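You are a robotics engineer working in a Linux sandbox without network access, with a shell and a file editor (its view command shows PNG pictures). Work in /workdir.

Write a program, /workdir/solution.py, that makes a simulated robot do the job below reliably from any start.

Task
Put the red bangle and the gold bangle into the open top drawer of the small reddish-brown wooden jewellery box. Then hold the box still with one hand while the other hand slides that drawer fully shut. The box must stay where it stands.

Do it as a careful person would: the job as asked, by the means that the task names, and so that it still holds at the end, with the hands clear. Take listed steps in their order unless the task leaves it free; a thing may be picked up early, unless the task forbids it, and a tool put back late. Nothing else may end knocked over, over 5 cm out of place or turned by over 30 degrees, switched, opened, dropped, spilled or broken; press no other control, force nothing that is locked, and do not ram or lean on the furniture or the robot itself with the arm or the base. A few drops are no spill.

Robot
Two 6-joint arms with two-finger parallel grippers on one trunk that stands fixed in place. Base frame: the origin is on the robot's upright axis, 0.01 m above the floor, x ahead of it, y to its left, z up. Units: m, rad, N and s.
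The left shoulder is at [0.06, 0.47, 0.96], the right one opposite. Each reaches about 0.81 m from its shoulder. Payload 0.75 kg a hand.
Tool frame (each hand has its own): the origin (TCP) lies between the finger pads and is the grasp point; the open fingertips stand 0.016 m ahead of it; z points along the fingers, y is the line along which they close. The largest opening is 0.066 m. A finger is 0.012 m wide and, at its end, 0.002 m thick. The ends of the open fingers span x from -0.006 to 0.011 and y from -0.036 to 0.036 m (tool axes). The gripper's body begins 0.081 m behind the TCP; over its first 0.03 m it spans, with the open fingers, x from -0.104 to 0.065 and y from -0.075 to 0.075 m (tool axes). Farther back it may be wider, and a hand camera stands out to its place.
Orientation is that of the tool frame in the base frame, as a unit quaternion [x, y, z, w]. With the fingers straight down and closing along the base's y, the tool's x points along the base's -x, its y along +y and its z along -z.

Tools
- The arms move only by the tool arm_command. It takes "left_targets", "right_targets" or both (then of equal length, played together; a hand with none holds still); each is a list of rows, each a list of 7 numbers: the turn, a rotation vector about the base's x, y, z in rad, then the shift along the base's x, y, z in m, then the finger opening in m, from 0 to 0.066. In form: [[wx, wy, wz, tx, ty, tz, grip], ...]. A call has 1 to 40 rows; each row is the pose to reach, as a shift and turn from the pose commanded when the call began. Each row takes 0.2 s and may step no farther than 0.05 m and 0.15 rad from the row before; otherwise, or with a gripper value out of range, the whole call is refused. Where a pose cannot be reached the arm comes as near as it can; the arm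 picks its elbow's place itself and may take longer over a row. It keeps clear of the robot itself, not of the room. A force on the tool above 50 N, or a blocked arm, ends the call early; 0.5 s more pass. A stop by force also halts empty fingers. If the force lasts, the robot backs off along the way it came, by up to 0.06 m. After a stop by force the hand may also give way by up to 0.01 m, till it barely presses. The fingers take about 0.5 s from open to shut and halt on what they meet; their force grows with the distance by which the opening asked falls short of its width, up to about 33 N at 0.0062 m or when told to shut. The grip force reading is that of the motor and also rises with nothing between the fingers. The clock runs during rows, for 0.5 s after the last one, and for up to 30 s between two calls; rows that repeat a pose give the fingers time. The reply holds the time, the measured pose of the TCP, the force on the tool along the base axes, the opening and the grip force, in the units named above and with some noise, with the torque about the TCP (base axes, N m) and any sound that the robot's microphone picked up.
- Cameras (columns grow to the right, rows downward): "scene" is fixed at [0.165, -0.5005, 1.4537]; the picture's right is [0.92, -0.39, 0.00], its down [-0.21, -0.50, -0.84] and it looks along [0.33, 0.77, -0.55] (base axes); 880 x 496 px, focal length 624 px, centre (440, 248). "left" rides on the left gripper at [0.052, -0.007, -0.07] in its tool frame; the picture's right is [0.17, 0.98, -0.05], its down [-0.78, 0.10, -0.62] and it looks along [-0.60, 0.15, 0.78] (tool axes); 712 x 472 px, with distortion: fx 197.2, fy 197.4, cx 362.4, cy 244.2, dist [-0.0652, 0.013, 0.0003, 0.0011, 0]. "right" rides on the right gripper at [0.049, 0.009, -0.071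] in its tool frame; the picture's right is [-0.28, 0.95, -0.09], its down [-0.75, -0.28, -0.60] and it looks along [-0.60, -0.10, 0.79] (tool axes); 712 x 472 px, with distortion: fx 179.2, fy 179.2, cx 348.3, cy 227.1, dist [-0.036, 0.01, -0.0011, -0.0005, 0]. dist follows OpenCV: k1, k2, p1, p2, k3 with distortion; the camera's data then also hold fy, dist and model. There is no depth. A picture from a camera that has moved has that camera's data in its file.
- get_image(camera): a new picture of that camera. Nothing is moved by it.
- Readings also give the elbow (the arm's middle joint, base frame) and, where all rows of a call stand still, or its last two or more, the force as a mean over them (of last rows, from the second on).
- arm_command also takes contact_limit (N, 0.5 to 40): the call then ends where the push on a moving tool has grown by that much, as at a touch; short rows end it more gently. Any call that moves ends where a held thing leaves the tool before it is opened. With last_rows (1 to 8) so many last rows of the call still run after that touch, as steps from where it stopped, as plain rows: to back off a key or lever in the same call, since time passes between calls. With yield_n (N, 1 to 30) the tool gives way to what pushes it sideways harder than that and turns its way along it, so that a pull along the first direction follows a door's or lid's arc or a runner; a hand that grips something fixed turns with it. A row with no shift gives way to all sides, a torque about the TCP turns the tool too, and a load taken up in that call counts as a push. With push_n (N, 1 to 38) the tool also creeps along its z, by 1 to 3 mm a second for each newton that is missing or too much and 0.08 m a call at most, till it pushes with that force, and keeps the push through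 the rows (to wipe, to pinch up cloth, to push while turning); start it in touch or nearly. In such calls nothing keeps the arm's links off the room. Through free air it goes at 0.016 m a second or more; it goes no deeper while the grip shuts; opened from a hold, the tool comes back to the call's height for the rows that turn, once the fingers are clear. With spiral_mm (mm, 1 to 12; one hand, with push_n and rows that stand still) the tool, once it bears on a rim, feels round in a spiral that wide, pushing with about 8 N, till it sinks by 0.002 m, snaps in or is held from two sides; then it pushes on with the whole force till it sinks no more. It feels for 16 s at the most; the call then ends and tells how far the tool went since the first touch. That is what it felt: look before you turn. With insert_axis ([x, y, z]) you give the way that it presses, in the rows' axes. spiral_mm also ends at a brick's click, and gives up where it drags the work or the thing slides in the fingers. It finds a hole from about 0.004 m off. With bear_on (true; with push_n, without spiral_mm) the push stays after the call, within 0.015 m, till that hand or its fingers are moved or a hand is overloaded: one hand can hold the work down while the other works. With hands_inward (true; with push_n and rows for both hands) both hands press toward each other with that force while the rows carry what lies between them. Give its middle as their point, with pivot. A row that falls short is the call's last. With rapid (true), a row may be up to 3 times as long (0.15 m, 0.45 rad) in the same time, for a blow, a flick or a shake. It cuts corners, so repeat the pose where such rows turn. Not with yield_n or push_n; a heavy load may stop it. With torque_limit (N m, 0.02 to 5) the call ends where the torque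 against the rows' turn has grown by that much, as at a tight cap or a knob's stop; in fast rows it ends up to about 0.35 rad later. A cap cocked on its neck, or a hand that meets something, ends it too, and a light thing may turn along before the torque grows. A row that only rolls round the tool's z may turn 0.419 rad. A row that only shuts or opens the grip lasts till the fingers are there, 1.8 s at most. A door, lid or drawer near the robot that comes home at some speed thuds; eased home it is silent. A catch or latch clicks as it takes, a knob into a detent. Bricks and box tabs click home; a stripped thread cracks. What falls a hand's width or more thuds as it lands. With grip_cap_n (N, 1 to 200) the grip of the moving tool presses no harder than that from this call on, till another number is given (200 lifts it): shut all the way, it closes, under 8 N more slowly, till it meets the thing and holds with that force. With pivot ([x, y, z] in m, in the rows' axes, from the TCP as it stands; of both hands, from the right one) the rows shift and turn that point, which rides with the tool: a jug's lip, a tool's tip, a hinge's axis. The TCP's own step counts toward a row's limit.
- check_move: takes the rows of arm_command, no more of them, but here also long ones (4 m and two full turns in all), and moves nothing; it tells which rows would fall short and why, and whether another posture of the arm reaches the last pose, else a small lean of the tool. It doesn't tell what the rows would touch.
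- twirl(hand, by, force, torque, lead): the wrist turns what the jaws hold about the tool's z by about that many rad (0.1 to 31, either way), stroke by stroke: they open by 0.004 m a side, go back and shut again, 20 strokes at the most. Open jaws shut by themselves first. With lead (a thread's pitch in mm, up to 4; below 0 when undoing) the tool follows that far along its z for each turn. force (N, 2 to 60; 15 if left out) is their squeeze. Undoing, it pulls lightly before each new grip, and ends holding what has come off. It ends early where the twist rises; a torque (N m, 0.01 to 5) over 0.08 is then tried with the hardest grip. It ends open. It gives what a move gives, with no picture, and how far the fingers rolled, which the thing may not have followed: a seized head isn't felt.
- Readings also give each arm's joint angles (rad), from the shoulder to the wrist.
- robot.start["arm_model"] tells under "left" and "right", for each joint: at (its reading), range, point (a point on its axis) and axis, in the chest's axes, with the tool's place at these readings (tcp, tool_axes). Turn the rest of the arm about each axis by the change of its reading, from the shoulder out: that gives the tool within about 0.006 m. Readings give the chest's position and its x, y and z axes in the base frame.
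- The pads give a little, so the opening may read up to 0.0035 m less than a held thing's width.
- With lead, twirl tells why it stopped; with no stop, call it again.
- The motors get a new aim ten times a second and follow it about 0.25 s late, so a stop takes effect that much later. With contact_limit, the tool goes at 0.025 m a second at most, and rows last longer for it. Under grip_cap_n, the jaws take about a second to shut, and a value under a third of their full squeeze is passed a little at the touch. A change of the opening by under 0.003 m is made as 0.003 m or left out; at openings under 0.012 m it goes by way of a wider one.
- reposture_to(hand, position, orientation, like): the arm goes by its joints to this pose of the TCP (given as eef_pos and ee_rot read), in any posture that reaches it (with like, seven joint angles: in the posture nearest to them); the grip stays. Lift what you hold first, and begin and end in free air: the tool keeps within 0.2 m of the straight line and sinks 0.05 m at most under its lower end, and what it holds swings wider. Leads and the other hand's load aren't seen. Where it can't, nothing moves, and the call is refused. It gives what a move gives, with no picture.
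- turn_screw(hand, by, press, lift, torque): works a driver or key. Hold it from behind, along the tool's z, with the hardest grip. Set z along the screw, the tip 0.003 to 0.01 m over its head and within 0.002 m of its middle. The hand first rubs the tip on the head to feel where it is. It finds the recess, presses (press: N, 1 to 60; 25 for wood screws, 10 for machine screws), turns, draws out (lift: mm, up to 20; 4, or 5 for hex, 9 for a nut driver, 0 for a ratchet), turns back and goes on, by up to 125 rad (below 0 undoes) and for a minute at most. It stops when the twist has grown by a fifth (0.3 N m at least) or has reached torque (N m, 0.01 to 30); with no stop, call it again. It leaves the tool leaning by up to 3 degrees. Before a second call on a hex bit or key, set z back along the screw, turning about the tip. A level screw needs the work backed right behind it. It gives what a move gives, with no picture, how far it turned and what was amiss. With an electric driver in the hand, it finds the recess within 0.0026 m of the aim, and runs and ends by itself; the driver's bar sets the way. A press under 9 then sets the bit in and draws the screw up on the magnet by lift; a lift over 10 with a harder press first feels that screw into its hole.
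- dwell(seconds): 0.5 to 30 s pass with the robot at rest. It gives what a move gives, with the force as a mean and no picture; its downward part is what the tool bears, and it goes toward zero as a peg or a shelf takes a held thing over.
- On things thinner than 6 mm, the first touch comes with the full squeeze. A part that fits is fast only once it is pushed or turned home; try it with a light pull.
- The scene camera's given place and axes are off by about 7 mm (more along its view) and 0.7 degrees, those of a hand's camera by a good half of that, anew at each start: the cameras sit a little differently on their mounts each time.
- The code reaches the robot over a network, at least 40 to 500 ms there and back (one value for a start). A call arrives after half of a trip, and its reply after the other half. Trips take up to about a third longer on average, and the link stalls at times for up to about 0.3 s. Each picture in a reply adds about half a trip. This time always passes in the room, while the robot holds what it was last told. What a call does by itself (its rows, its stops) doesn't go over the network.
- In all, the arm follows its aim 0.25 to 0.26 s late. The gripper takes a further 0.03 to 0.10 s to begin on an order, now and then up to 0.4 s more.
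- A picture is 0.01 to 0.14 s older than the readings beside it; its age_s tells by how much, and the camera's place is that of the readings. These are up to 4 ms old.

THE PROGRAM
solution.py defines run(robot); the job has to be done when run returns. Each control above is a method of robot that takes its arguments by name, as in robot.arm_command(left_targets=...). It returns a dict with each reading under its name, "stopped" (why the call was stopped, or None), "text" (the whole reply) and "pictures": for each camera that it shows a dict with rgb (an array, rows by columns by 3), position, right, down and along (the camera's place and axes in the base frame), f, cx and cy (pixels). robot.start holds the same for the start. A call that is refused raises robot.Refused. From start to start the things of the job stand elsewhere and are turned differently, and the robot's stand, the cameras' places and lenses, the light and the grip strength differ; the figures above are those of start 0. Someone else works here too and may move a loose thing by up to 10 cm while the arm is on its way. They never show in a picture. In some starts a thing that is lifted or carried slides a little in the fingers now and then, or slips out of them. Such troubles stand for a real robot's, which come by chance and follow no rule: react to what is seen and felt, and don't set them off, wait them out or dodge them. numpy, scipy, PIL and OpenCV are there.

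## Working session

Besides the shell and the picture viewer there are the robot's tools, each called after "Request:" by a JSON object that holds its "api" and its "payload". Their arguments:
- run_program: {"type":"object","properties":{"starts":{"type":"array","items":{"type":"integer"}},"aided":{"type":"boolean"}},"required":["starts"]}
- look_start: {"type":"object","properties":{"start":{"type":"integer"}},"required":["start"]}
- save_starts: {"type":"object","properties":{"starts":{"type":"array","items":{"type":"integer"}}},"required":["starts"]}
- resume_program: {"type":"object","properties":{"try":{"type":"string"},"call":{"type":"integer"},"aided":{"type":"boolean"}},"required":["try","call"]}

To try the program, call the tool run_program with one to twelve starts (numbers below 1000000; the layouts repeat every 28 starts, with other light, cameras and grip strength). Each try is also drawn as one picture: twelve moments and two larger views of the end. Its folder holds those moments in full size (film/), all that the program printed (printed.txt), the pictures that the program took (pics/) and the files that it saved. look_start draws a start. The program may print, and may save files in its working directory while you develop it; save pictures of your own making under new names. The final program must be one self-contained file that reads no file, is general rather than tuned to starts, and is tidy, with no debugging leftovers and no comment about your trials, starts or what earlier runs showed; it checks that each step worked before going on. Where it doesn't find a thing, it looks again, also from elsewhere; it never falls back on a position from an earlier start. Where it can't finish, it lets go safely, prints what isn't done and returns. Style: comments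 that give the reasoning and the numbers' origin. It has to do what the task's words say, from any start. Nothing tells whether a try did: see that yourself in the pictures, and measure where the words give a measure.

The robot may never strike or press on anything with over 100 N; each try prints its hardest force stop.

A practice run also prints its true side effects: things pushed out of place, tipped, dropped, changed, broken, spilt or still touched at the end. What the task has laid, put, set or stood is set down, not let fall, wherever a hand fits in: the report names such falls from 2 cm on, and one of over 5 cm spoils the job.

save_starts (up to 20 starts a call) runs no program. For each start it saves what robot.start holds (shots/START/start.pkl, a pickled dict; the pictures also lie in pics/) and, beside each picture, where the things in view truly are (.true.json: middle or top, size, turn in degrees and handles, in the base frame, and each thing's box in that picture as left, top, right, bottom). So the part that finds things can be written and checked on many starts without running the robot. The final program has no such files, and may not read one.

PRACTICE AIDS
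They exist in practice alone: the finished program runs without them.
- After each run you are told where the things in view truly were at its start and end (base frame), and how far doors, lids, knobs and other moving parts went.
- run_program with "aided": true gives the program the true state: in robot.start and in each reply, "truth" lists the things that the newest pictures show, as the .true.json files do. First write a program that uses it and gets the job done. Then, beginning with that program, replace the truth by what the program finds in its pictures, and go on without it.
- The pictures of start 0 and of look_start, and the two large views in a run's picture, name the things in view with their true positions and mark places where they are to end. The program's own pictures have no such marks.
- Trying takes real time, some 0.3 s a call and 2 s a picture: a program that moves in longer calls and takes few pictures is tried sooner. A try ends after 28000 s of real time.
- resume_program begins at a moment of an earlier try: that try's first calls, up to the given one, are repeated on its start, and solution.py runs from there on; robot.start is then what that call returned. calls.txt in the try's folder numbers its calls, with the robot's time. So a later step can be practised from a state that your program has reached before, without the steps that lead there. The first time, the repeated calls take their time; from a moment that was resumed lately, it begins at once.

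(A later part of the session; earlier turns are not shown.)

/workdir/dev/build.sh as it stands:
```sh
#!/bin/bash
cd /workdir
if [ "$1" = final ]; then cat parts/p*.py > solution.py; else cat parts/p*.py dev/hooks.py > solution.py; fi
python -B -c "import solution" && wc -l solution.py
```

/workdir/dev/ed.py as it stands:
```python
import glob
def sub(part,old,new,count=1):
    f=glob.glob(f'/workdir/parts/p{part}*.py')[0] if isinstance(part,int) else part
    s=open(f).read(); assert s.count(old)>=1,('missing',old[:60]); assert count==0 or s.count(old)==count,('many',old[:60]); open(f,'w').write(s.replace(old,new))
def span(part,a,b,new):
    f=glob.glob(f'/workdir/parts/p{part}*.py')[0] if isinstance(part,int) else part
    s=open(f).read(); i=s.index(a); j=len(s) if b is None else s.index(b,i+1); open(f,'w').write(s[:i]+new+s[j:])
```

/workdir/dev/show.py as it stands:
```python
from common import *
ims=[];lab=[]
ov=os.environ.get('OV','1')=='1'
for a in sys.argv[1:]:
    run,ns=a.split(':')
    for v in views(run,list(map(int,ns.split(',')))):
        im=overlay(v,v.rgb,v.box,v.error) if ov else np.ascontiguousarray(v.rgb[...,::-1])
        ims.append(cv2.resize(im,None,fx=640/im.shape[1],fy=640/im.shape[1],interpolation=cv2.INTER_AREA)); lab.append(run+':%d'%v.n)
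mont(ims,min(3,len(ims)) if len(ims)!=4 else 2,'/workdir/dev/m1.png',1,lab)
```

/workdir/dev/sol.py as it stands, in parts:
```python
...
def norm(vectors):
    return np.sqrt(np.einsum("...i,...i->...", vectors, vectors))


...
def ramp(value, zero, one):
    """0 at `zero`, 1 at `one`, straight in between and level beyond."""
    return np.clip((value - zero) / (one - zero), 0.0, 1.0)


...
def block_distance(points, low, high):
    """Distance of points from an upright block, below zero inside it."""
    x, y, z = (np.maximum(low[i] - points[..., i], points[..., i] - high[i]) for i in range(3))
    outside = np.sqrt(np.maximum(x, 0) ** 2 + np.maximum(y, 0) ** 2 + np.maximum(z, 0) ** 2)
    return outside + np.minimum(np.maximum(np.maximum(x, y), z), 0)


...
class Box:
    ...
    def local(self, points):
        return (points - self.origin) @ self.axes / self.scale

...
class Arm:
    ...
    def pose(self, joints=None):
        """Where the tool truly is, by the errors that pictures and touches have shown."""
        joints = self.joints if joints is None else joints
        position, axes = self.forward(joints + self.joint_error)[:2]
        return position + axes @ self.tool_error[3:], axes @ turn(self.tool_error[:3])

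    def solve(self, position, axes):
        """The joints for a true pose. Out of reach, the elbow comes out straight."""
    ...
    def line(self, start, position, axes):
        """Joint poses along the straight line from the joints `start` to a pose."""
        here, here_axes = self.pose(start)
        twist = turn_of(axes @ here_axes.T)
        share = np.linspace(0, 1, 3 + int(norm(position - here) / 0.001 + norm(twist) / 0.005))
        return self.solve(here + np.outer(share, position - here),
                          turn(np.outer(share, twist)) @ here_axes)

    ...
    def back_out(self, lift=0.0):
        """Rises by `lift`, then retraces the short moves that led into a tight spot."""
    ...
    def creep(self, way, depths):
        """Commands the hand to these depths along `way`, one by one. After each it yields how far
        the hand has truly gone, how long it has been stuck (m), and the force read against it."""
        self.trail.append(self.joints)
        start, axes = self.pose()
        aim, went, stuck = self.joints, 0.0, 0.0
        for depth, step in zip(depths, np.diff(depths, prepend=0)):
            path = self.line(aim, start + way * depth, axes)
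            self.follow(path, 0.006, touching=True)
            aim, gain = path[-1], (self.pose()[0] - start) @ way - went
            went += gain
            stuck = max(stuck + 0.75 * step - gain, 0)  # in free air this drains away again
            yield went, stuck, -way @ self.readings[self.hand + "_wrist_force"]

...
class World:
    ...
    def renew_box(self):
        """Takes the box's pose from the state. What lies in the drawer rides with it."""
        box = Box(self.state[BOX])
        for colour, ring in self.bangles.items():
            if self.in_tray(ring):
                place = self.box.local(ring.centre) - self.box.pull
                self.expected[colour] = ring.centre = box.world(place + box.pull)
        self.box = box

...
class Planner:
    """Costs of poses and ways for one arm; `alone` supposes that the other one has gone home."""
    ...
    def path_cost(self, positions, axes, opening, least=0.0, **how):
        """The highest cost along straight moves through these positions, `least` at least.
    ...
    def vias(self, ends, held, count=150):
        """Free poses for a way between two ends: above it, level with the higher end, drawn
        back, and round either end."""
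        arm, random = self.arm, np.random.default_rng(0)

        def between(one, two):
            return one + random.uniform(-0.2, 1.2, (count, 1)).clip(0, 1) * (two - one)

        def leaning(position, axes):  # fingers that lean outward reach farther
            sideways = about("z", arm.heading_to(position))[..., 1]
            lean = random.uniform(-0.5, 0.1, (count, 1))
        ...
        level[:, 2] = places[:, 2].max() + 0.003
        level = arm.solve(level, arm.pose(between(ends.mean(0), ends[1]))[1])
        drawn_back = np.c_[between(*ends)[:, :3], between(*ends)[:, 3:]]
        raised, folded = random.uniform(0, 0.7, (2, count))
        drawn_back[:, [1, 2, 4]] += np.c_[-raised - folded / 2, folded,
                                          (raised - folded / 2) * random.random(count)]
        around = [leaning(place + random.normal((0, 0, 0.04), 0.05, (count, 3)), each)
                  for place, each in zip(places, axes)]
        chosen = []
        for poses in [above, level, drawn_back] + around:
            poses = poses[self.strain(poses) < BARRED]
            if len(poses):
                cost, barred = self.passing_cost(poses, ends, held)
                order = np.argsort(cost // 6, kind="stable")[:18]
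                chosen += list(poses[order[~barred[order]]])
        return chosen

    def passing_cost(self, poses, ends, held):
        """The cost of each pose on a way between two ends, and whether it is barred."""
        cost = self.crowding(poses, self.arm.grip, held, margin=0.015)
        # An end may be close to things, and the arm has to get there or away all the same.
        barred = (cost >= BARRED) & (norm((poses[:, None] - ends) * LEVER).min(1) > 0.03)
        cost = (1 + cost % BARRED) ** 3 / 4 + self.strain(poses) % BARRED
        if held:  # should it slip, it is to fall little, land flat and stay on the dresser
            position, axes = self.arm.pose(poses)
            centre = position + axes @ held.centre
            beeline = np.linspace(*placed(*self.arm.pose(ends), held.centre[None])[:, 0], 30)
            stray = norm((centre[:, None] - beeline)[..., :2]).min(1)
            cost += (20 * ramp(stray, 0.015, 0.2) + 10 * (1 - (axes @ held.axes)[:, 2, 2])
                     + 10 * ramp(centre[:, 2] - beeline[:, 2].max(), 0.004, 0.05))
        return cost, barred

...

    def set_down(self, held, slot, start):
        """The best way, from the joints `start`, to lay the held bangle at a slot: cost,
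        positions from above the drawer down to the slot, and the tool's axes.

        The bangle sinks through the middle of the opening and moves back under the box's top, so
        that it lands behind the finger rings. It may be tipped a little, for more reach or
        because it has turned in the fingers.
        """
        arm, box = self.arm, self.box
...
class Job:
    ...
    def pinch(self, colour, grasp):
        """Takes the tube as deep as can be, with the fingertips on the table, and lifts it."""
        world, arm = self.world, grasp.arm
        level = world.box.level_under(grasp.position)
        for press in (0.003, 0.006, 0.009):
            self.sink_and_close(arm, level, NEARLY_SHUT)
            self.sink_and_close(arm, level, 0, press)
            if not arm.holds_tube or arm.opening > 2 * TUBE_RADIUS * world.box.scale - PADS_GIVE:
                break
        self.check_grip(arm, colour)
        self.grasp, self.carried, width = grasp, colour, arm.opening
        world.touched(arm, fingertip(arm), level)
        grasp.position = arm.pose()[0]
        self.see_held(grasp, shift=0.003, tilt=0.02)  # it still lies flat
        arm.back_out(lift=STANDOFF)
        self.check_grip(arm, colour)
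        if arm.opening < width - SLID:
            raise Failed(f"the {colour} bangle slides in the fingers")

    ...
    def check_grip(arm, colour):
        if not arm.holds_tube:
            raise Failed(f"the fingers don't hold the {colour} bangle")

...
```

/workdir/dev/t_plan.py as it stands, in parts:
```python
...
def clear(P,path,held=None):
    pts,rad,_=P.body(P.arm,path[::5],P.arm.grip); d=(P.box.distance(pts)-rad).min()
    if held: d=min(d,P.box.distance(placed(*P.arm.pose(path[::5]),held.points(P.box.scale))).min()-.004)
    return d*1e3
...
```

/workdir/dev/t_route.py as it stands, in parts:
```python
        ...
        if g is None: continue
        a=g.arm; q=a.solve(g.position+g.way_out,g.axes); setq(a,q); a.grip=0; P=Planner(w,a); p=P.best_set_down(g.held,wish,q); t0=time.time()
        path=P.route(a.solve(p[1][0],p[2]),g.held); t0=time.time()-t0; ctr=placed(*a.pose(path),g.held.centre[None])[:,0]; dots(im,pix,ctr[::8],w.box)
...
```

View /workdir/dev/m1.png

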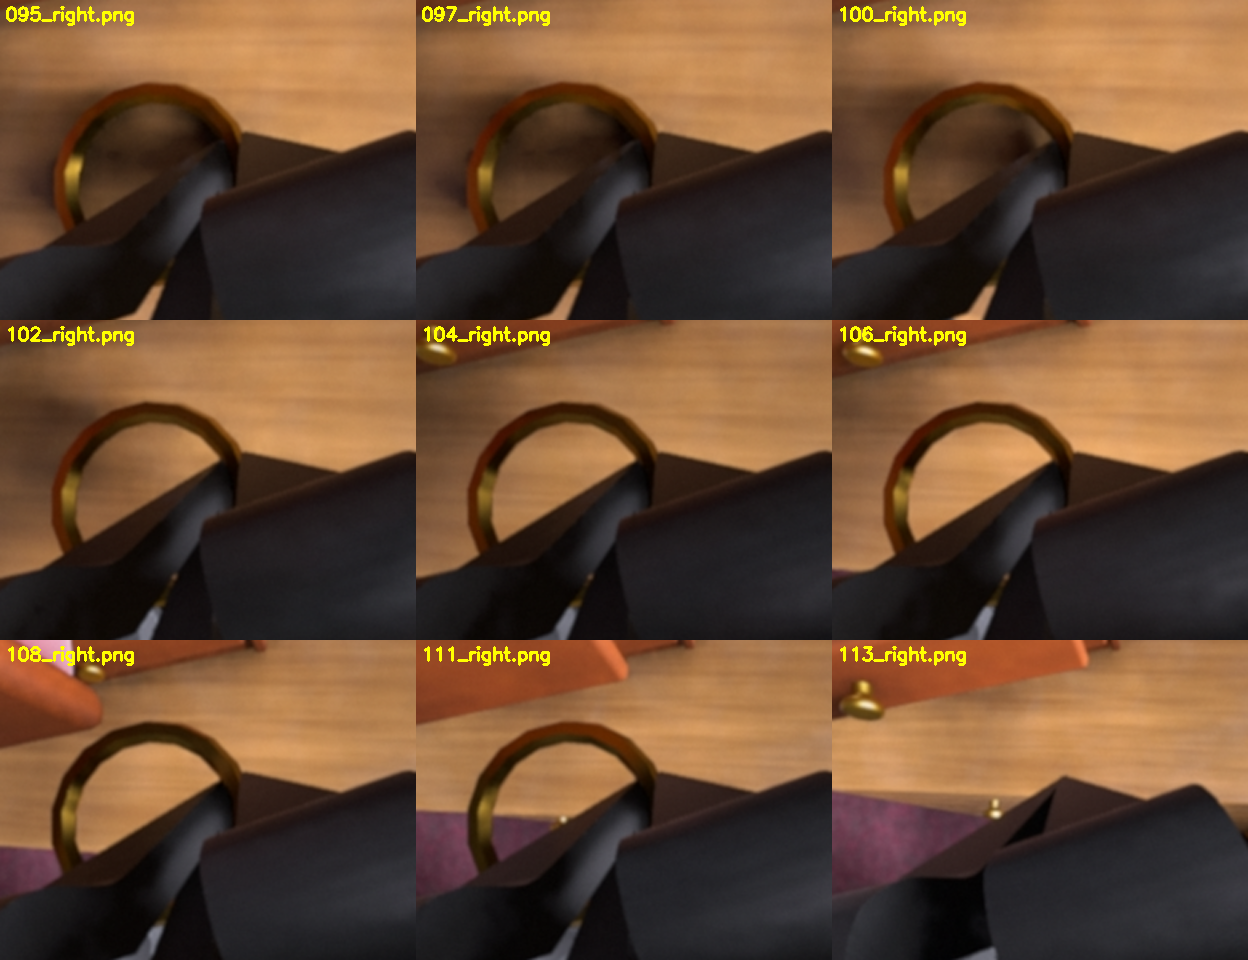

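```bash
cd /workdir; export OMP_NUM_THREADS=1; cat > /tmp/e.py <<'E'
import sys; sys.path.insert(0,'/workdir/dev')
from ed import *
sub(7,'''        back, and round either end."""''','''        back, round either end, and along the box's front from the lower end."""''')
sub(7,'''        chosen = []
        for poses in [above, level, drawn_back] + around:''','''        low = places[:, 2].argmin()
        shift = random.uniform((-0.13, -0.01, 0), (0.13, 0.02, 0.02), (count, 3)) @ self.box.axes.T
        along = [arm.solve(places[low] + shift + rise * UP, axes[low])
                 for rise in (0, np.ptp(places[:, 2])) if held]
        chosen = []
        for poses in [above, level, drawn_back] + around + along:''')
sub(7,'''            cost += (20 * ramp(stray, 0.015, 0.2) + 10 * (1 - (axes @ held.axes)[:, 2, 2])
                     + 10 * ramp(centre[:, 2] - beeline[:, 2].max(), 0.004, 0.05))''','''            to_edge = self.box.local(beeline)[:, 1].min() - self.box.local(centre)[:, 1]
            cost += (20 * ramp(stray, 0.015, 0.2) + 80 * ramp(to_edge, 0.015, 0.1)
                     + 10 * (1 - (axes @ held.axes)[:, 2, 2])
                     + 10 * ramp(centre[:, 2] - beeline[:, 2].max(), 0.004, 0.05))''')
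sub('/workdir/dev/t_route.py',"q=a.solve(g.position+g.way_out,g.axes)","q=a.solve(g.position+g.way_out*UP,g.axes)")
sub(5,"stuck = max(stuck + 0.75 * step - gain, 0)  # in free air this drains away again","# In free air this drains away again. An arm that is still settling may go backward.\n            stuck = max(stuck + 0.75 * step - max(gain, -0.001), 0)")
E
python /tmp/e.py; python dev/t_route.py 0,2,3,13,14,23,26,69,59,70,79,54
```

```text
0 | y30>-122 l g1.8 p13.2 3.5s over 12 hand 14 ring 11 cpu 2.9 | y-161>-165 r g2.4 p7.0 2.7s over 18 hand 22 ring 15 cpu 3.9
2 | y-101>-125 r g5.9 p3.6 2.7s over 3 hand 10 ring -1 cpu 1.4 | y-153>-160 r g1.0 p1.0 2.1s over 3 hand 19 ring 15 cpu 0.4
3 | y-99>-129 r g0.8 p13.8 2.7s over 3 hand 20 ring 14 cpu 1.0 | y-135>-135 r g9.5 p3.3 3.5s over 3 hand 3 ring 8 cpu 14.3
13 | y-93>-132 r g0.6 p11.3 2.9s over 6 hand 21 ring 13 cpu 1.1 | y-153>-167 r g8.8 p1.6 3.6s over 64 hand 3 ring 8 cpu 3.0
14 | y82>-122 l g0.8 p14.0 3.3s over 11 hand 20 ring 15 cpu 1.1 | y-184>-554 r g2.0 p8.2 14.1s over 217 hand 7 ring 5 cpu 16.0
23 | y-177>-192 r g1.2 p9.6 3.1s over 7 hand 22 ring 14 cpu 1.0 | y-164>-507 r g1.3 p4.1 13.7s over 59 hand 15 ring 16 cpu 19.8
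26 | y34>-121 l g0.1 p9.2 2.7s over 7 hand 15 ring 14 cpu 1.0 | y-149>-159 r g4.3 p1.7 2.5s over 3 hand 15 ring 13 cpu 1.2
69 | y-93>-132 r g0.6 p7.2 2.9s over 6 hand 21 ring 13 cpu 1.2 | y-153>-168 r g5.3 p1.0 2.9s over 26 hand 12 ring 4 cpu 9.3
59 | y-99>-129 r g0.8 p13.3 2.7s over 3 hand 20 ring 14 cpu 1.0 | y-135>-151 r g9.1 p3.2 6.0s over 201 hand 8 ring 9 cpu 18.1
70 | y82>-122 l g0.8 p13.4 3.3s over 11 hand 20 ring 15 cpu 1.1 | y-184>-554 r g1.5 p8.2 14.0s over 218 hand 7 ring 5 cpu 16.0
79 | y-177>-192 r g1.2 p9.5 3.1s over 7 hand 22 ring 14 cpu 1.0 | y-164>-168 r g1.3 p4.1 3.4s over 63 hand 27 ring 6 cpu 16.3
54 | y34>-121 l g0.1 p8.1 2.7s over 7 hand 15 ring 14 cpu 1.0 | y-149>-154 r g3.3 p1.5 2.3s over 18 hand 14 ring 15 cpu 1.5
```

```bash
cd /workdir; export OMP_NUM_THREADS=1; cat > /tmp/e.py <<'E'
import sys; sys.path.insert(0,'/workdir/dev')
from ed import *
sub(7,'''        back, round either end, and along the box's front from the lower end."""''','''        back, and round either end."""''')
span(7,"        low = places[:, 2].argmin()","        chosen = []","")
sub(7," + around + along:"," + around:")
span(7,"            to_edge = self.box","                     + 10 * ramp(centre[:, 2] - beeline",'''            cost += (20 * ramp(stray, 0.015, 0.2) + 10 * (1 - (axes @ held.axes)[:, 2, 2])
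''')
sub(7,'''    def set_down(self, held, slot, start):''','''    def side_step(self, grasp):
        """Joints from the far end of a low move along the box's front back to above the grasp,
        if the bangle needs one to rise past the open drawer. Going round the drawer's front
        would take it over the dresser's edge."""
        shifts = np.outer(np.r_[0, np.linspace(-0.15, 0.15, 30)], self.box.axes[:, 0])
        start, axes = grasp.position + 1.3 * SKIM * UP, np.tile(grasp.axes, (len(shifts), 1, 1))
        along = np.linspace(start + 0 * shifts, start + shifts, 6)
        rise = np.linspace(along[-1], along[-1] + HEIGHT * UP, 12)
        cost = self.path_cost(along, axes, 0, held=grasp.held)
        cost = self.path_cost(rise, axes, 0, cost, held=grasp.held, margin=0.015)
        if cost[0] < BARRED or cost.min() > grasp.cost + 5:
            return []
        return list(self.arm.solve(along[[-1, 0], np.argmin(cost + 30 * norm(shifts))], grasp.axes))

    def set_down(self, held, slot, start):''')
sub(8,'''        arm.back_out(lift=STANDOFF)
        self.check_grip(arm, colour)''','''        arm.trail = Planner(world, arm).side_step(grasp) or arm.trail
        arm.back_out(lift=STANDOFF)
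        self.check_grip(arm, colour)''')
sub('/workdir/dev/t_route.py',"q=a.solve(g.position+g.way_out*UP,g.axes)","P=Planner(w,a); ss=P.side_step(g); line+=' [%.0f clr %.0f/%.0f]'%(1e3*(a.pose(ss[0])[0]-g.position)@w.box.axes[:,0],clear(P,np.array(ss[1:])),clear(P,a.line(ss[1],*a.pose(ss[0])),g.held)) if ss else ''; q=ss[0] if ss else a.solve(g.position+g.way_out,g.axes)")
E
python /tmp/e.py; python dev/t_route.py 0,2,3,13,14,23,26,69,59,70,79,54
```

```text
0 | y30>-122 l g1.8 p13.2 3.7s over 12 hand 14 ring 11 cpu 1.6 | y-161>-183 r g2.4 p7.0 2.7s over 3 hand 19 ring 14 cpu 0.8
2 | y-101>-140 r g5.9 p3.6 2.5s over 10 hand 20 ring 15 cpu 0.3 | y-153>-179 r g1.0 p1.0 2.3s over 3 hand 17 ring 15 cpu 0.2
3 [16 clr 42/40] | y-99>-124 r g0.8 p13.8 3.1s over 8 hand 21 ring 14 cpu 0.5 [78 clr 3/3] | y-135>-232 r g9.5 p3.3 3.6s over 13 hand 16 ring 9 cpu 4.4
13 | y-93>-132 r g0.6 p11.3 2.9s over 19 hand 28 ring 16 cpu 0.6 | y-153>-240 r g8.8 p1.8 2.4s over 3 hand 21 ring 16 cpu 0.5
14 | y82>-122 l g0.8 p14.0 3.3s over 11 hand 20 ring 15 cpu 0.8 | y-184>-241 r g2.0 p8.2 2.2s over 3 hand 19 ring 14 cpu 1.8
23 [-16 clr 45/42] | y-177>-180 r g1.2 p9.6 3.2s over 7 hand 23 ring 16 cpu 0.6 | y-164>-254 r g1.3 p4.1 3.6s over 12 hand 20 ring 15 cpu 6.3
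26 | y34>-121 l g0.1 p9.2 2.7s over 7 hand 15 ring 14 cpu 0.7 [16 clr 22/22] | y-149>-158 r g4.3 p1.7 2.7s over 3 hand 19 ring 15 cpu 0.6
69 | y-93>-132 r g0.6 p7.2 2.9s over 19 hand 28 ring 16 cpu 0.7 [67 clr 12/12] | y-153>-236 r g5.3 p1.1 2.8s over 6 hand 21 ring 7 cpu 2.5
59 [16 clr 42/40] | y-99>-124 r g0.8 p13.3 3.1s over 8 hand 21 ring 14 cpu 0.5 [78 clr 8/8] | y-135>-230 r g9.1 p3.3 3.7s over 25 hand 15 ring 2 cpu 4.5
70 | y82>-122 l g0.8 p13.4 3.3s over 11 hand 20 ring 15 cpu 0.8 | y-184>-241 r g1.5 p8.2 2.2s over 3 hand 21 ring 14 cpu 2.0
79 [-16 clr 45/42] | y-177>-180 r g1.2 p9.6 3.2s over 7 hand 23 ring 16 cpu 0.6 [67 clr 30/30] | y-164>-178 r g1.3 p4.1 3.3s over 6 hand 23 ring 14 cpu 1.3
54 | y34>-121 l g0.1 p8.1 2.7s over 7 hand 15 ring 14 cpu 0.7 [26 clr 17/17] | y-149>-181 r g3.3 p1.5 2.4s over 3 hand 18 ring 15 cpu 0.5
```

```bash
cd /workdir; export OMP_NUM_THREADS=1; cat > /tmp/e.py <<'E'
import sys; sys.path.insert(0,'/workdir/dev')
from ed import *
span(7,"    def side_step(","    def set_down(","")
sub(8,"        arm.trail = Planner(world, arm).side_step(grasp) or arm.trail\n","")
span('/workdir/dev/t_route.py',"P=Planner(w,a); ss=","a.solve(g.position+g.way_out,g.axes)","q=")
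sub(6,'''        place = self.box.local(ring.centre) - self.box.pull
        return block_distance(place, *zip((-TRAY_X, TRAY_X), TRAY_Y, TRAY_Z)) < 0''','''        place = self.box.local(ring.centre) - self.box.pull
        heights = TRAY_Z[0] - 0.02, TRAY_Z[1]  # a picture may put it a little under the floor
        return block_distance(place, *zip((-TRAY_X, TRAY_X), TRAY_Y, heights)) < 0''')
E
python /tmp/e.py; dev/build.sh; diff solution.py runs/021_start39/solution.py; python dev/show.py 021_start39:5,7,16,54; sed -n '/^def visible_edges/,/^def box_guesses/p' parts/p3_vision.py; grep -h ' view scene' runs/014_start39/log.txt | head -1 | cut -c1-120
```

```text
2050 solution.py
850,851c850
<             # In free air this drains away again. An arm that is still settling may go backward.
<             stuck = max(stuck + 0.75 * step - max(gain, -0.001), 0)
---
>             stuck = max(stuck + 0.75 * step - gain, 0)  # in free air this drains away again
1103,1104c1102
<         heights = TRAY_Z[0] - 0.02, TRAY_Z[1]  # a picture may put it a little under the floor
<         return block_distance(place, *zip((-TRAY_X, TRAY_X), TRAY_Y, heights)) < 0
---
>         return block_distance(place, *zip((-TRAY_X, TRAY_X), TRAY_Y, TRAY_Z)) < 0
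def visible_edges(view, box, error):
    """The box's edge points in sight: indices, pixels, normals, pixels per metre, and the
    materials on their two sides."""
    eye = view.true_pose(error)[0]
    points = box.edges()
    pixels, inside = view.project(points, error)
    index = np.flatnonzero(inside & view.unmasked(pixels) & ~box.hides(eye, points))
    points, pixels, ways = points[index], pixels[index], EDGE_WAYS[index] @ box.axes.T
    aside = 0.0015 * unit(np.cross(ways, points - eye))
    along = unit(view.project(points + 0.001 * ways, error)[0] - pixels)
    across = view.project(points + aside, error)[0] - pixels
    across -= along * (across * along).sum(-1, keepdims=True)
    sides = [box.first_hit(eye, points + side * aside)[1] for side in (-1, 1)]
    return index, pixels, unit(across), norm(across) / 0.0015, sides


def fit_box(view, prior, prior_cov):
    """Fits twelve numbers, the box's pose and the camera's error, to one picture.

    Returns them, their information matrix, the share of the outline that lies on fitting
    edges, and the number of outline points in sight.
    """
    state = prior.copy()
    for starts, reach in ((150, 45), (20, 15), (1, 8)):
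        index, pixels, normals, zoom, sides = visible_edges(view, Box(state), state[6:])
        outline_points = sides[0] != sides[1]
        if outline_points.sum() < 12:
            return prior, np.zeros((12, 12)), 0.0, 0
        profiles = Profiles(view, pixels, normals, np.clip(0.0006 * zoom, 1, 3), reach)
        rows = np.arange(len(index))
        one, two = likeness(profiles.beside(-3)), likeness(profiles.beside(3))
        suits = one[rows, :, sides[0]] * two[rows, :, sides[1]]
        # The box's colour on the outer side of its outline speaks against a step.
        for inner, outer, colour in ((*sides, two), (*sides[::-1], one)):
            suits *= 1 - 0.6 * colour[rows, :, inner] * (outline_points & (outer == OTHER))[:, None]
        # Creases within one material are rounded and shiny, so they count less.
        strength = profiles.steps * (0.25 + 0.75 * suits) * np.where(outline_points, 1, 0.25)[:, None]

        def outline(numbers):
            return view.project(Box(numbers).edges()[index], numbers[6:])[0]

        change, information, support = align(profiles, strength, profiles.jacobian(outline, state),
                                             prior - state, prior_cov, starts)
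        state = state + change
    return state, information, support[outline_points].mean(), outline_points.sum()


def box_guesses(view, cast, count=4):
  5   8.2 view scene ok 0.63 173 boxerr [36.6 -0.9 0.4 -1.9 0.4 6.5] cam [-0.3 -0.1 0.1 -0.0 0.3 -0.6] true bangles [-21
```

View /workdir/dev/m1.png

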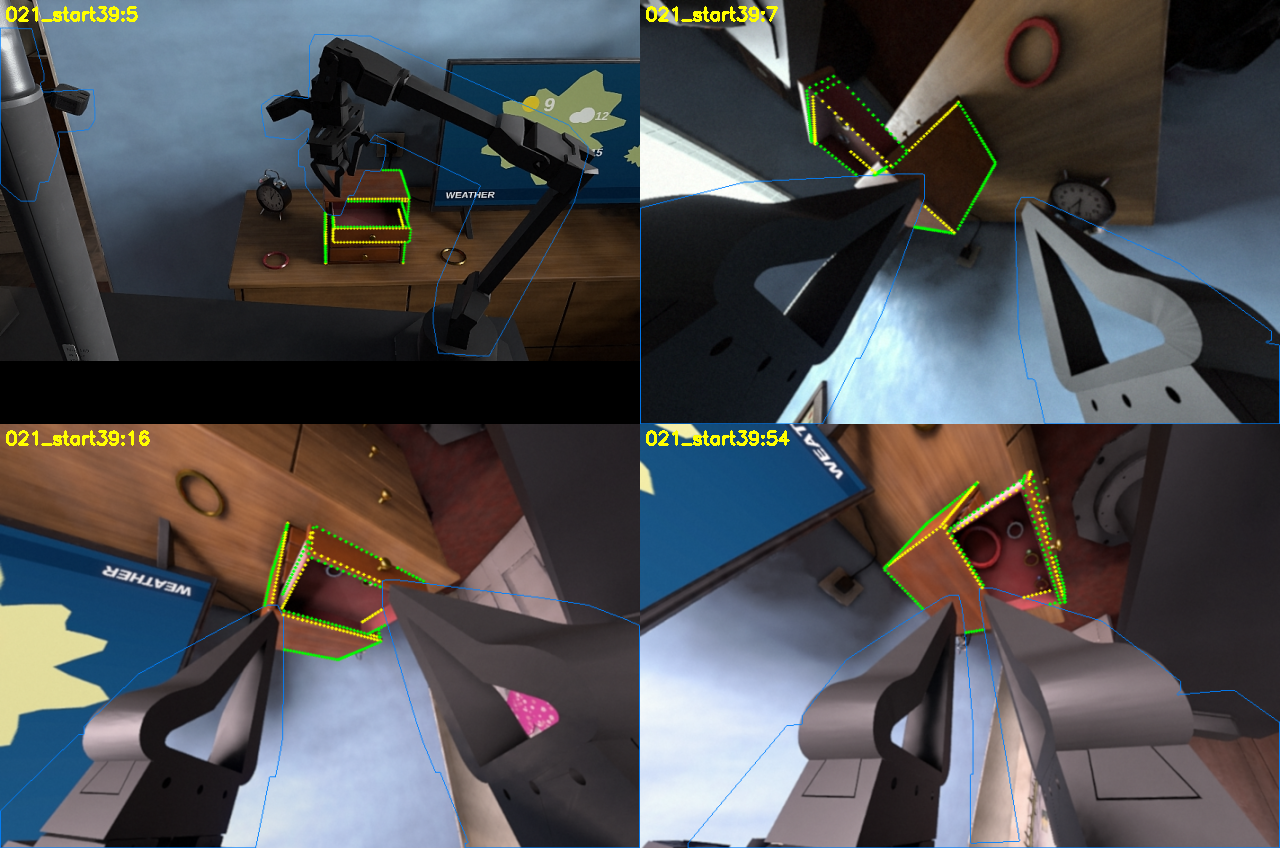

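```bash
cd /workdir; cat parts/p2_model.py parts/p4_rings.py; sed '/^def visible_edges/,/^def box_guesses/{/^def box_guesses/!d}' parts/p3_vision.py
```

```text
# ---------------------------------------------------------------- shapes

# The box's proportions, measured from pictures of it, for a box 0.197 m wide. Its true size is
# fitted as a scale, which the bangles share. Axes: x to the right as one faces the drawers,
# y toward the back, z up; the origin is the middle of its foot.
HALF_W, HALF_D, HEIGHT = 0.0983, 0.0735, 0.191
BOARD = 0.0065
SIDE_Y = -0.069                                                       # the top juts out beyond
FRONT_X, FRONT_Y, FRONT_Z = 0.0846, (-0.0738, -0.0676), (0.141, 0.178)  # top drawer's front, shut
TRAY_X, TRAY_Y, TRAY_Z = 0.0787, (-0.064, 0.057), (0.146, 0.1746)     # its inside, floor to rim
TRAY_UNDER = 0.140
TRINKETS_Y = -0.027                                                   # finger rings lie up to here
LINING_WALL = 0.0037
KNOB_Z = 0.160
FULL_TRAVEL = 0.098
RING_RADIUS, TUBE_RADIUS = 0.0297, 0.0038                            # a bangle is a torus
# The dresser grows with the box: its top is this high at scale 1, give or take the robot's
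# stand. That only guides the first search; the cameras and the fingers measure the height.
DRESSER_HEIGHT = 0.774
OTHER, WOOD, LINING = 0, 1, 2


def box_blocks():
    """The box as blocks: rows of x, y and z ranges, material, and 1 if part of the drawer."""
    inner, under = HALF_W - BOARD, HEIGHT - BOARD
    outer, bottom = TRAY_X + LINING_WALL, TRAY_UNDER
    return np.array([
        (-HALF_W, HALF_W, -HALF_D, HALF_D, under, HEIGHT, WOOD, 0),
        (-HALF_W, -inner, SIDE_Y, HALF_D, 0, under, WOOD, 0),
        (inner, HALF_W, SIDE_Y, HALF_D, 0, under, WOOD, 0),
        (-inner, inner, HALF_D - BOARD, HALF_D, 0, under, WOOD, 0),
        (-inner, inner, FRONT_Y[0], HALF_D, 0, TRAY_UNDER - 0.002, WOOD, 0),
        (-FRONT_X, FRONT_X, *FRONT_Y, *FRONT_Z, WOOD, 1),
        (-outer, outer, FRONT_Y[1], TRAY_Y[1], bottom, TRAY_Z[0], LINING, 1),
        (-outer, -TRAY_X, FRONT_Y[1], TRAY_Y[1], *TRAY_Z, LINING, 1),
        (TRAY_X, outer, FRONT_Y[1], TRAY_Y[1], *TRAY_Z, LINING, 1),
        (-outer, outer, FRONT_Y[1], TRAY_Y[0], *TRAY_Z, LINING, 1),
        (-outer, outer, TRAY_Y[1], TRAY_Y[1] + LINING_WALL, bottom, TRAY_Z[1], LINING, 1),
        (-0.06, 0.06, TRAY_Y[0], TRINKETS_Y, TRAY_Z[0], TRAY_Z[0] + 0.006, LINING, 1),
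        (-0.006, 0.006, FRONT_Y[0] - 0.014, FRONT_Y[0], KNOB_Z - 0.006, KNOB_Z + 0.006, OTHER, 1)])


def box_edges(spacing=0.007):
    """Points on the box's telling edges: place, direction, and 1 if part of the drawer."""
    lines = []
    for y in (-HALF_D, HALF_D):
        lines.append(((-HALF_W, y, HEIGHT), (HALF_W, y, HEIGHT), 0))
    lines.append(((-HALF_W, -HALF_D, HEIGHT - BOARD), (HALF_W, -HALF_D, HEIGHT - BOARD), 0))
    lines.append(((-HALF_W, HALF_D, 0), (HALF_W, HALF_D, 0), 0))
    for y, z in itertools.product(FRONT_Y, FRONT_Z):
        lines.append(((-FRONT_X, y, z), (FRONT_X, y, z), 1))
    for side in (-1, 1):
        x = side * HALF_W
        lines += [((x, -HALF_D, z), (x, HALF_D, z), 0) for z in (0, HEIGHT)]
        lines += [((x, y, 0), (x, y, HEIGHT - BOARD), 0) for y in (SIDE_Y, HALF_D)]
        x = side * FRONT_X
        lines += [((x, y, FRONT_Z[0]), (x, y, FRONT_Z[1]), 1) for y in FRONT_Y]
        outer = TRAY_X + LINING_WALL
        for x, z in ((outer, TRAY_Z[1]), (outer, TRAY_UNDER), (TRAY_X, TRAY_Z[0])):
            lines.append(((side * x, TRAY_Y[0], z), (side * x, TRAY_Y[1], z), 1))
    rows = []
    for start, end, slides in lines:
        span = np.subtract(end, start)
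        count = round(norm(span) / spacing)
        rows += [np.r_[start + span * (i + 0.5) / count, unit(span), slides] for i in range(count)]
    rows = np.array(rows)
    return rows[:, :3], rows[:, 3:6], rows[:, 6]


BLOCKS = box_blocks()
EDGE_POINTS, EDGE_WAYS, EDGE_SLIDES = box_edges()


class Box:
    """The jewellery box at a pose: x, y, z of its foot, yaw, scale, drawer travel (unscaled)."""

    def __init__(self, pose):
        self.origin = np.array(pose[:3])
        self.yaw, self.scale, self.travel = pose[3:6]
        self.axes = about("z", self.yaw)
        self.table = self.origin[2]
        self.pull = np.array([0, -self.travel, 0])
        self.low = BLOCKS[:, 0:6:2] + np.outer(BLOCKS[:, 7], self.pull)
        self.high = BLOCKS[:, 1:6:2] + np.outer(BLOCKS[:, 7], self.pull)

    def world(self, points):
        return self.origin + self.scale * np.asarray(points) @ self.axes.T

    def local(self, points):
        return (points - self.origin) @ self.axes / self.scale

    def slid_to(self, travel):
        return Box(np.r_[self.origin, self.yaw, self.scale, travel])

    def shift_to(self, travel):
        """How the drawer moves when it slides to this travel."""
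        return (self.travel - travel) * self.scale * self.axes[:, 1]

    def level_under(self, point):
        """The unscaled height of what a thing lying here rests on: the table or the box's top."""
        return HEIGHT * (self.local(point)[2] > TRAY_Z[1])

    def edges(self):
        return self.world(EDGE_POINTS + np.outer(EDGE_SLIDES, self.pull))

    def first_hit(self, eye, points):
        """For sight lines to the points: the share of the way at which each meets the box
        (infinite if it never does) and the material there."""
        enter = block_entry(self.local(eye), self.local(points), self.low, self.high)
        share, material = enter.min(1), BLOCKS[enter.argmin(1), 6]
        if self.travel < 0.02:  # the lining is then in the dark
            material[material == LINING] = WOOD
        return share, np.where(np.isfinite(share), material, OTHER).astype(int)

    def may_hide(self, eye, points, margin=0.0):
        """Whether sight lines come near the box at all; much quicker than `hides`."""
        low, high = self.low.min(0) - margin, self.high.max(0) + margin
        enter = block_entry(self.local(eye), self.local(points), low[None], high[None])
        return (enter[:, 0] < 1) | (block_distance(self.local(eye), low, high) <= 0)

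    def hides(self, eye, points):
        hidden = self.may_hide(eye, points)
        points = points[hidden]
        hidden[hidden] = (1 - self.first_hit(eye, points)[0]) * norm(points - eye) > 0.001
        return hidden

    def distance(self, points):
        """Distance of points from the box; exact where they are near it."""
        points = self.local(points)
        gap = block_distance(points, self.low.min(0), self.high.max(0))
        near = gap < 0.04
        gap[near] = np.min([block_distance(points[near], low, high)
                            for low, high in zip(self.low, self.high)], 0)
        return self.scale * gap


class Ring:
    """A bangle's centre and axes (z is square to its plane)."""

    def __init__(self, centre, axes=np.eye(3)):
        self.centre, self.axes = centre, axes

    def points(self, scale, count=16):
        return self.centre + RING_RADIUS * scale * circle(count) @ self.axes.T


# The hand, in its tool frame: the task's figures, and the outline seen in pictures of it.
TIP = np.array([0.004, 0.0, 0.016])   # middle of the fingers' ends
TIP_HALF = 0.005
WIDE_OPEN = 0.066
STAND = (-0.3, -0.6, 0.0), (0.18, 0.6, 0.835)  # the board that carries both arms, from pictures


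@functools.lru_cache
def hand_outline(opening, camera):
    """Points on the edges of the hand's convex parts. The two fingers come first."""
    # Each part is a stack of rectangles: z, x from, x to, y from, y to.
    x, y, z = camera
    half = opening / 2
    fingers = [[(TIP[2], TIP[0] - TIP_HALF, TIP[0] + TIP_HALF, side * half, side * (half + 0.002)),
                (-0.040, -0.027, 0.027, side * half, side * (half + 0.023)),
                (-0.055, -0.027, 0.027, side * half, side * (half + 0.026))] for side in (-1, 1)]
    slides = [[(-0.055, -0.022, 0.022, side * half, side * (half + 0.036)),
               (-0.081, -0.022, 0.022, side * half, side * (half + 0.042))] for side in (-1, 1)]
    rail = [(-0.081, -0.030, 0.030, -0.075, 0.075), (-0.095, -0.030, 0.030, -0.075, 0.075)]
    wrist = [(-0.095, -0.032, 0.026, -0.030, 0.030), (-0.215, -0.030, 0.030, -0.030, 0.030)]
    housing = [(-0.096, -0.106, -0.070, -0.023, 0.023), (-0.135, -0.112, -0.030, -0.023, 0.023)]
    lens = [(z + 0.005, x - 0.004, x + 0.012, y - 0.01, y + 0.01),
            (z - 0.018, x - 0.020, x + 0.015, y - 0.01, y + 0.01)]
    outlines = []
    for part in fingers + slides + [rail, wrist, housing, lens]:
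        spacing = 0.007 if part in fingers else 0.02
        points = set()
        for one, two in zip(part, part[1:]):
            for z, x0, x1, y0, y1 in np.linspace(one, two, 2 + int((one[0] - two[0]) / spacing)):
                points.update(itertools.product(
                    np.linspace(x0, x1, 2 + int((x1 - x0) / 0.035)),
                    np.linspace(y0, y1, 2 + int(abs(y1 - y0) / 0.035)), [z]))
        outlines.append(np.array(sorted(points)))
    return outlines


def finger_edges(opening):
    """Points on the outline of the fingers' last 3 cm as the hand's camera sees it, their
    directions, and for each a point within the finger."""
    rows = []
    for side in (-1, 1):
        end = TIP + (0, side * (opening / 2 + 0.0005), 0)
        back = np.linspace(0.002, 0.032, 16)
        for start, way, lengths in (((-TIP_HALF, 0, 0), (-0.15, 0, -1), back),
                                    ((TIP_HALF, side * 0.001, 0), (0.245, side * 0.335, -1), back),
                                    ((0, 0, 0), (1, 0, 0), np.linspace(-0.003, 0.003, 5))):
            for point in end + start + np.outer(lengths, way):
                within = end + (0, side * 0.001, -0.004) + (point - end) * (0, 0.5, 1)
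                rows.append((point, way, within))
    return np.swapaxes(rows, 0, 1)


# ---------------------------------------------------------------- finding bangles

def ring_evidence(view, box, centres, axes, count=32, radius=RING_RADIUS):
    """For each supposed bangle: how clearly a tube runs there (0 to 1), and how much more red
    than yellow the tube is.

    A tube differs from what lies on both sides of it in the same way, which no plain edge does.
    """
    eye, spokes = view.eye, circle(count)
    points = placed(centres, axes, radius * box.scale * spokes)
    tangents = np.cross(UP, spokes) @ np.swapaxes(axes, -1, -2)
    pixels, seen = view.project(points)
    aside = TUBE_RADIUS * box.scale * unit(np.cross(tangents, points - eye))
    aside = view.project(points + aside)[0] - pixels
    seen &= view.unmasked(pixels)
    suspect = box.may_hide(eye, centres, 1.5 * RING_RADIUS)
    seen[suspect] &= ~box.hides(eye, points[suspect].reshape(-1, 3)).reshape(-1, count)
    beyond = aside * 1.35 + unit(aside) * 1.2
    one, two = view.sample(pixels - beyond), view.sample(pixels + beyond)
    tube = [view.sample(pixels + share * aside) for share in (-0.55, 0, 0.55)]
    ridge = np.maximum([((c - one) * (c - two)) @ CONTRAST ** 2 for c in tube], 0)
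    ridge = (ridge / (ridge + 0.25 ** 2)).mean(0) * seen  # wood grain stays well under 0.25
    # A short visible arc proves little, so a quarter circle of doubt is always counted in.
    score = 1.25 * ridge.sum(1) / (seen.sum(1) + count / 4)
    redness = tube[1] @ (0, 1, -1)
    return score, (redness * ridge).sum(1) / (ridge.sum(1) + 1e-6)


def refine_ring(view, box, ring, pivot, shift, tilt, draws=300):
    """The best bangle near this one, by drawing poses ever closer round the best so far.
    `shift` and `tilt` are the spreads of its place and of its turn about `pivot`."""
    random = np.random.default_rng(0)
    prior = np.r_[np.broadcast_to(tilt, 3), np.broadcast_to(shift, 3)]
    mean, root = np.zeros(6), np.eye(6)
    for _ in range(6):
        trials = np.vstack([mean, mean + random.standard_normal((draws, 6)) @ root.T])
        twist = turn(trials[:, :3] * prior[:3])
        centres = pivot + twist @ (ring.centre - pivot) + trials[:, 3:] * prior[3:]
        score, redness = ring_evidence(view, box, centres, twist @ ring.axes)
        order = np.argsort(0.004 * (trials ** 2).sum(1) - score)[:20]
        mean = trials[order[0]]
        root = np.linalg.cholesky(0.7 * np.cov(trials[order].T) + 1e-4 * np.eye(6))
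    best = order[0]
    return Ring(centres[best], twist[best] @ ring.axes), score[best], redness[best]


def rings_among(view, box, centres, tilt):
    """The bangles that lie at any of these places, each with its score and redness."""
    pixels, inside = view.project(centres)
    centres = centres[inside]
    if len(centres) == 0:
        return []
    rough = np.concatenate([ring_evidence(view, box, part, np.eye(3), 10)[0]
                            for part in np.array_split(centres, 1 + len(centres) // 5000)])
    centres = centres[np.argsort(-rough)[:600]]
    score = ring_evidence(view, box, centres, np.eye(3))[0]
    found = []
    while len(found) < 4 and score.max() > 0.15:
        centre = centres[score.argmax()]
        score[norm(centres - centre) < 0.015] = 0
        # From close by, its size in the picture tells its height as well.
        spread = (0.002, 0.002, 0.001 + 0.0025 * (tilt > 0.05 or norm(centre - view.eye) < 0.2))
        ring, clearness, redness = refine_ring(view, box, Ring(centre), centre, spread, tilt)
        # Among clutter any circle finds some lines, but the inside of a bangle is plain.
        clutter = ring_evidence(view, box, ring.centre[None], ring.axes, radius=RING_RADIUS / 2)[0]
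        found.append((ring, clearness - max(clutter.item() - 0.25, 0), redness))
    return found


# ---------------------------------------------------------------- pictures

class Camera:
    """A camera at its given place. An `error` is the turn about `pivot` and the shift (six
    numbers, along `frame`) by which it truly lies off that place."""

    def __init__(self, picture, pivot=None, frame=None):
        self.position = np.array(picture["position"], float)
        self.axes = np.array([picture["right"], picture["down"], picture["along"]], float).T
        self.focal = np.array([picture["f"], picture.get("fy", picture["f"])])
        self.centre = np.array([picture["cx"], picture["cy"]]) - 0.5
        self.dist = np.array(picture.get("dist", np.zeros(5)), float)
        self.size = np.array(np.shape(picture["rgb"])[1::-1])
        self.pivot = self.position if pivot is None else pivot
        self.frame = self.axes if frame is None else frame
        self.error = np.zeros(6)
        # The lens polynomial folds back far off the axis; beyond that nothing is in view.
        r2 = np.linspace(0, 3, 301) ** 2
        rising = 1 + r2 * (3 * self.dist[0] + r2 * (5 * self.dist[1] + 7 * r2 * self.dist[4]))
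        self.widest = r2[np.cumprod(rising > 0.1) > 0].max()

    def true_pose(self, error=None):
        error = self.error if error is None else error
        twist = turn(self.frame @ error[:3])
        eye = self.pivot + twist @ (self.position - self.pivot) + self.frame @ error[3:]
        return eye, twist @ self.axes

    @property
    def eye(self):
        return self.true_pose()[0]

    def lens(self, local):
        """Pixels of points given in the camera's axes, and whether they are in the picture."""
        flat = local[..., :2] / np.maximum(local[..., 2:], 1e-3)
        r2 = (flat ** 2).sum(-1)
        inside = (r2 < self.widest) & (local[..., 2] > 0.02)
        flat = flat * np.sqrt(np.minimum(1, self.widest / (r2 + 1e-12)))[..., None]
        x, y, r2 = flat[..., 0], flat[..., 1], np.minimum(r2, self.widest)
        k1, k2, p1, p2, k3 = self.dist
        radial = 1 + r2 * (k1 + r2 * (k2 + r2 * k3))
        bent = np.stack([x * radial + 2 * p1 * x * y + p2 * (r2 + 2 * x * x),
                         y * radial + p1 * (r2 + 2 * y * y) + 2 * p2 * x * y], -1)
        pixels = bent * self.focal + self.centre
        return pixels, inside & ((pixels > 2) & (pixels < self.size - 3)).all(-1)

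    def project(self, points, error=None):
        eye, axes = self.true_pose(error)
        return self.lens((points - eye) @ axes)


class View(Camera):
    """A picture with its camera. Colours are kept as log brightness, log red/green and
    log green/blue: shadows hardly change the last two, and a colour cast only shifts them."""

    def __init__(self, name, picture, pivot=None, frame=None):
        super().__init__(picture, pivot, frame)
        self.name = name
        smooth = cv2.GaussianBlur(np.asarray(picture["rgb"], np.float32), (0, 0), 0.7)
        red, green, blue = np.log(smooth + 8).transpose(2, 0, 1)  # 8 tames the grain in the dark
        self.colours = np.dstack([(red + green + blue) / 3, red - green, green - blue])
        self.robot_mask = np.zeros(red.shape, np.uint8)

    def mask_out(self, parts):
        """Marks the pixels that these convex parts of the robot cover."""
        for points in parts:
            local = (points - self.position) @ self.axes
            pixels = self.lens(local[local[:, 2] > 0.005])[0]
            if len(pixels) > 2:
                cv2.fillConvexPoly(self.robot_mask, cv2.convexHull(pixels.astype(np.int32)), 1)

    def unmasked(self, pixels):
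        column, row = np.moveaxis(np.clip(pixels.round().astype(int), 0, self.size - 1), -1, 0)
        return self.robot_mask[row, column] == 0

    def sample(self, pixels):
        """Colours at a two-dimensional array of pixels."""
        return cv2.remap(self.colours, pixels.astype(np.float32), None, cv2.INTER_LINEAR,
                         borderMode=cv2.BORDER_REPLICATE)


# A change of hue tells more than one of brightness, which any shadow makes.
CONTRAST = np.array([1.0, 2.5, 2.5], np.float32)


def likeness(colours):
    """How well colours suit OTHER, WOOD and LINING. The hue is about -13 degrees for the lining,
    25 for the box and 53 for the dresser; in shade or under a cast the box's goes down to -45."""
    hue = np.degrees(np.arctan2(colours[..., 2], colours[..., 1]))
    tinted = ramp(norm(colours[..., 1:]), 0.05, 0.2) * ramp(hue, -60, -35)
    return np.stack([np.ones_like(hue), tinted * ramp(hue, 55, 36), tinted * ramp(hue, 22, 2)], -1)


class Profiles:
    """The colours along short lines across an expected outline, and the steps in them."""

    def __init__(self, view, pixels, normals, pitch, reach):
        self.normals, self.pitch, self.reach = normals, pitch, reach
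        self.offsets = np.arange(-reach, reach + 1)
        across = (normals * pitch[:, None])[:, None]
        along = across[..., ::-1] * (1, -1)
        lines = pixels[:, None] + self.offsets[:, None] * across
        self.colours = np.mean([view.sample(lines + s * along) for s in (-2, -1, 0, 1, 2)], 0)
        self.usable = view.unmasked(lines) & ((lines > 1) & (lines < view.size - 2)).all(-1)
        slope = ndimage.gaussian_filter1d(self.colours, 1.0, 1, order=1, mode="nearest")
        slope = norm(slope * CONTRAST)
        before, after = np.roll(slope, 1, 1), np.roll(slope, -1, 1)
        peak = (slope >= before) & (slope > after) & self.usable
        self.steps = peak * slope ** 2 / (slope ** 2 + 0.06 ** 2)  # wood grain stays under 0.06
        bend = np.minimum(before + after - 2 * slope, -1e-6)
        self.places = self.offsets + peak * 0.5 * (before - after) / bend

    def beside(self, offset):
        """The colours this many steps farther along each line."""
        return self.colours[:, np.clip(self.offsets + self.reach + offset, 0, 2 * self.reach)]

    def jacobian(self, outline, state):
        """How far each point of outline(state) moves along its line, per unit of the state."""
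        here = outline(state)
        moves = [outline(state + 1e-5 * way) - here for way in np.eye(len(state))]
        return (np.array(moves) * self.normals).sum(-1).T / (1e-5 * self.pitch[:, None])


def align(profiles, strength, jacobian, prior_offset, prior_cov, starts):
    """The change of state that lays an outline on the picture's edges.

    Neighbouring edges make false minima, so many starts drawn from the prior are pulled toward
    nearby edges with a shrinking capture range, and the one with the best support wins.
    Returns the change, its information matrix and each point's support (0 to 1).
    """
    # Neighbouring points share the model's errors, so each counts only as one with an error of
    # three steps would.
    point_weight = 1 / 3.0 ** 2
    prior = np.linalg.inv(prior_cov)
    draws = np.random.default_rng(0).standard_normal((starts, len(prior)))
    states = prior_offset + draws @ np.linalg.cholesky(prior_cov).T
    states[0] = 0
    rows = np.arange(len(jacobian))
    outer = jacobian[:, :, None] * jacobian[:, None]
    for width in (6.0, 4.0, 2.5, 1.5) if starts > 1 else (2.0, 1.5):
        kernel = np.exp(-0.5 * (np.subtract.outer(profiles.offsets, profiles.offsets) / width) ** 2)
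        kernel[:, [0, -1]] = 0
        near = strength @ kernel
        target = (strength * profiles.places) @ kernel / (near + 1e-9)
        for _ in range(4):
            at = np.clip((states @ jacobian.T).round().astype(int) + profiles.reach,
                         0, 2 * profiles.reach)
            support = np.minimum(near[rows, at], 1)
            weight = point_weight * support / (support + 0.3)
            information = np.tensordot(weight, outer, 1)
            pull = (weight * target[rows, at]) @ jacobian + prior @ prior_offset
            states = np.linalg.solve(information + prior, pull[..., None])[..., 0]
    off = states - prior_offset
    best = np.argmax(support.sum(1) - 0.5 * np.einsum("si,ij,sj->s", off, prior, off))
    return states[best], information[best], support[best]


def fit_fingers(view, opening):
    """The error of a hand camera's place on its mount, from where the open fingers appear, and
    the share of their outline that lies on edges."""
    points, ways, within = finger_edges(opening)

    def outline(error, points=points):
        return view.project(placed(view.pivot, view.frame, points), error)[0]

    error, cov = np.zeros(6), np.diag(np.repeat((0.007, 0.0035), 3) ** 2)  # the task's figures
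    for starts, reach in ((100, 40), (1, 8)):
        pixels = outline(error)
        normals = unit(outline(error, points + 0.001 * ways) - pixels)[:, ::-1] * (1, -1)
        normals *= np.sign((normals * (pixels - outline(error, within))).sum(1, keepdims=True))
        profiles = Profiles(view, pixels, normals, np.ones(len(pixels)), reach)
        # The fingers are greyer than what lies behind them.
        greyer = norm(profiles.beside(3)[..., 1:]) - norm(profiles.beside(-3)[..., 1:])
        change, _, support = align(profiles, profiles.steps * ramp(greyer, -0.3, 0.1).clip(0.5),
                                   profiles.jacobian(outline, error), -error, cov, starts)
        error = error + change
    return error, support.mean()


# ---------------------------------------------------------------- finding the box

def box_guesses(view, cast, count=4):
    """Rough poses of the box, from anywhere in the arms' reach: a plain top of its wood's colour
    with edges round it and the lining's colour before one long side. `cast` is how much too
    blue the picture is supposed to be."""
    blurred = cv2.GaussianBlur(view.colours, (0, 0), 2)
    like = likeness(blurred + (0, 0, cast))
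    edges = np.hypot(*[norm(cv2.Sobel(blurred, -1, *order) * CONTRAST) for order in ((1, 0), (0, 1))])
    edges = cv2.GaussianBlur(ramp(edges / 8, 0.02, 0.1), (0, 0), 2)
    top = combinations((-0.08, -0.03, 0.03, 0.08), (-0.055, 0, 0.055), [HEIGHT]).T
    tray = combinations((-0.06, -0.02, 0.02, 0.06), (-0.135, -0.1), [TRAY_Z[1]]).T
    rim = EDGE_POINTS[:, 2] >= FRONT_Z[1]
    rim = (EDGE_POINTS - np.outer(EDGE_SLIDES, (0, FULL_TRAVEL, 0)))[rim][::4]
    x, y, yaw, scale = combinations(np.arange(0.3, 0.85, 0.0125), np.arange(-0.6, 0.6, 0.0125),
                                    [0], (0.96, 1.04, 1.12))
    poses = np.stack([x, y, DRESSER_HEIGHT * scale - 0.01, yaw, scale, x * 0 + FULL_TRAVEL], 1)

    def mean_of(image, points):
        points = poses[:, None, :3] + poses[:, 4, None, None] * (points @ about("z", -poses[:, 3]))
        pixels, inside = view.project(points)
        column, row = np.moveaxis(np.clip(pixels.round().astype(int), 0, view.size - 1), -1, 0)
        return np.where(inside & view.unmasked(pixels), image[row, column], 0.25).mean(1)

    plain_wood = like[..., WOOD] * (1 - 0.7 * like[..., LINING]) * (1 - edges)
    poses = poses[np.argsort(-mean_of(plain_wood, 0.05 * circle(8) + HEIGHT * UP))[:1500]]
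    yaws = np.radians(np.arange(-180, 180, 10))
    poses = np.repeat(poses, len(yaws), 0)
    poses[:, 3] = np.resize(yaws, len(poses))
    score = mean_of(plain_wood, top) + mean_of(like[..., LINING], tray) + 1.5 * mean_of(edges, rim)
    guesses = []
    for _ in range(count):
        best = poses[score.argmax()]
        guesses.append(best)
        score[(norm(poses[:, :2] - best[:2]) < 0.04) & (np.cos(poses[:, 3] - best[3]) > 0.95)] = -1
    return guesses
```

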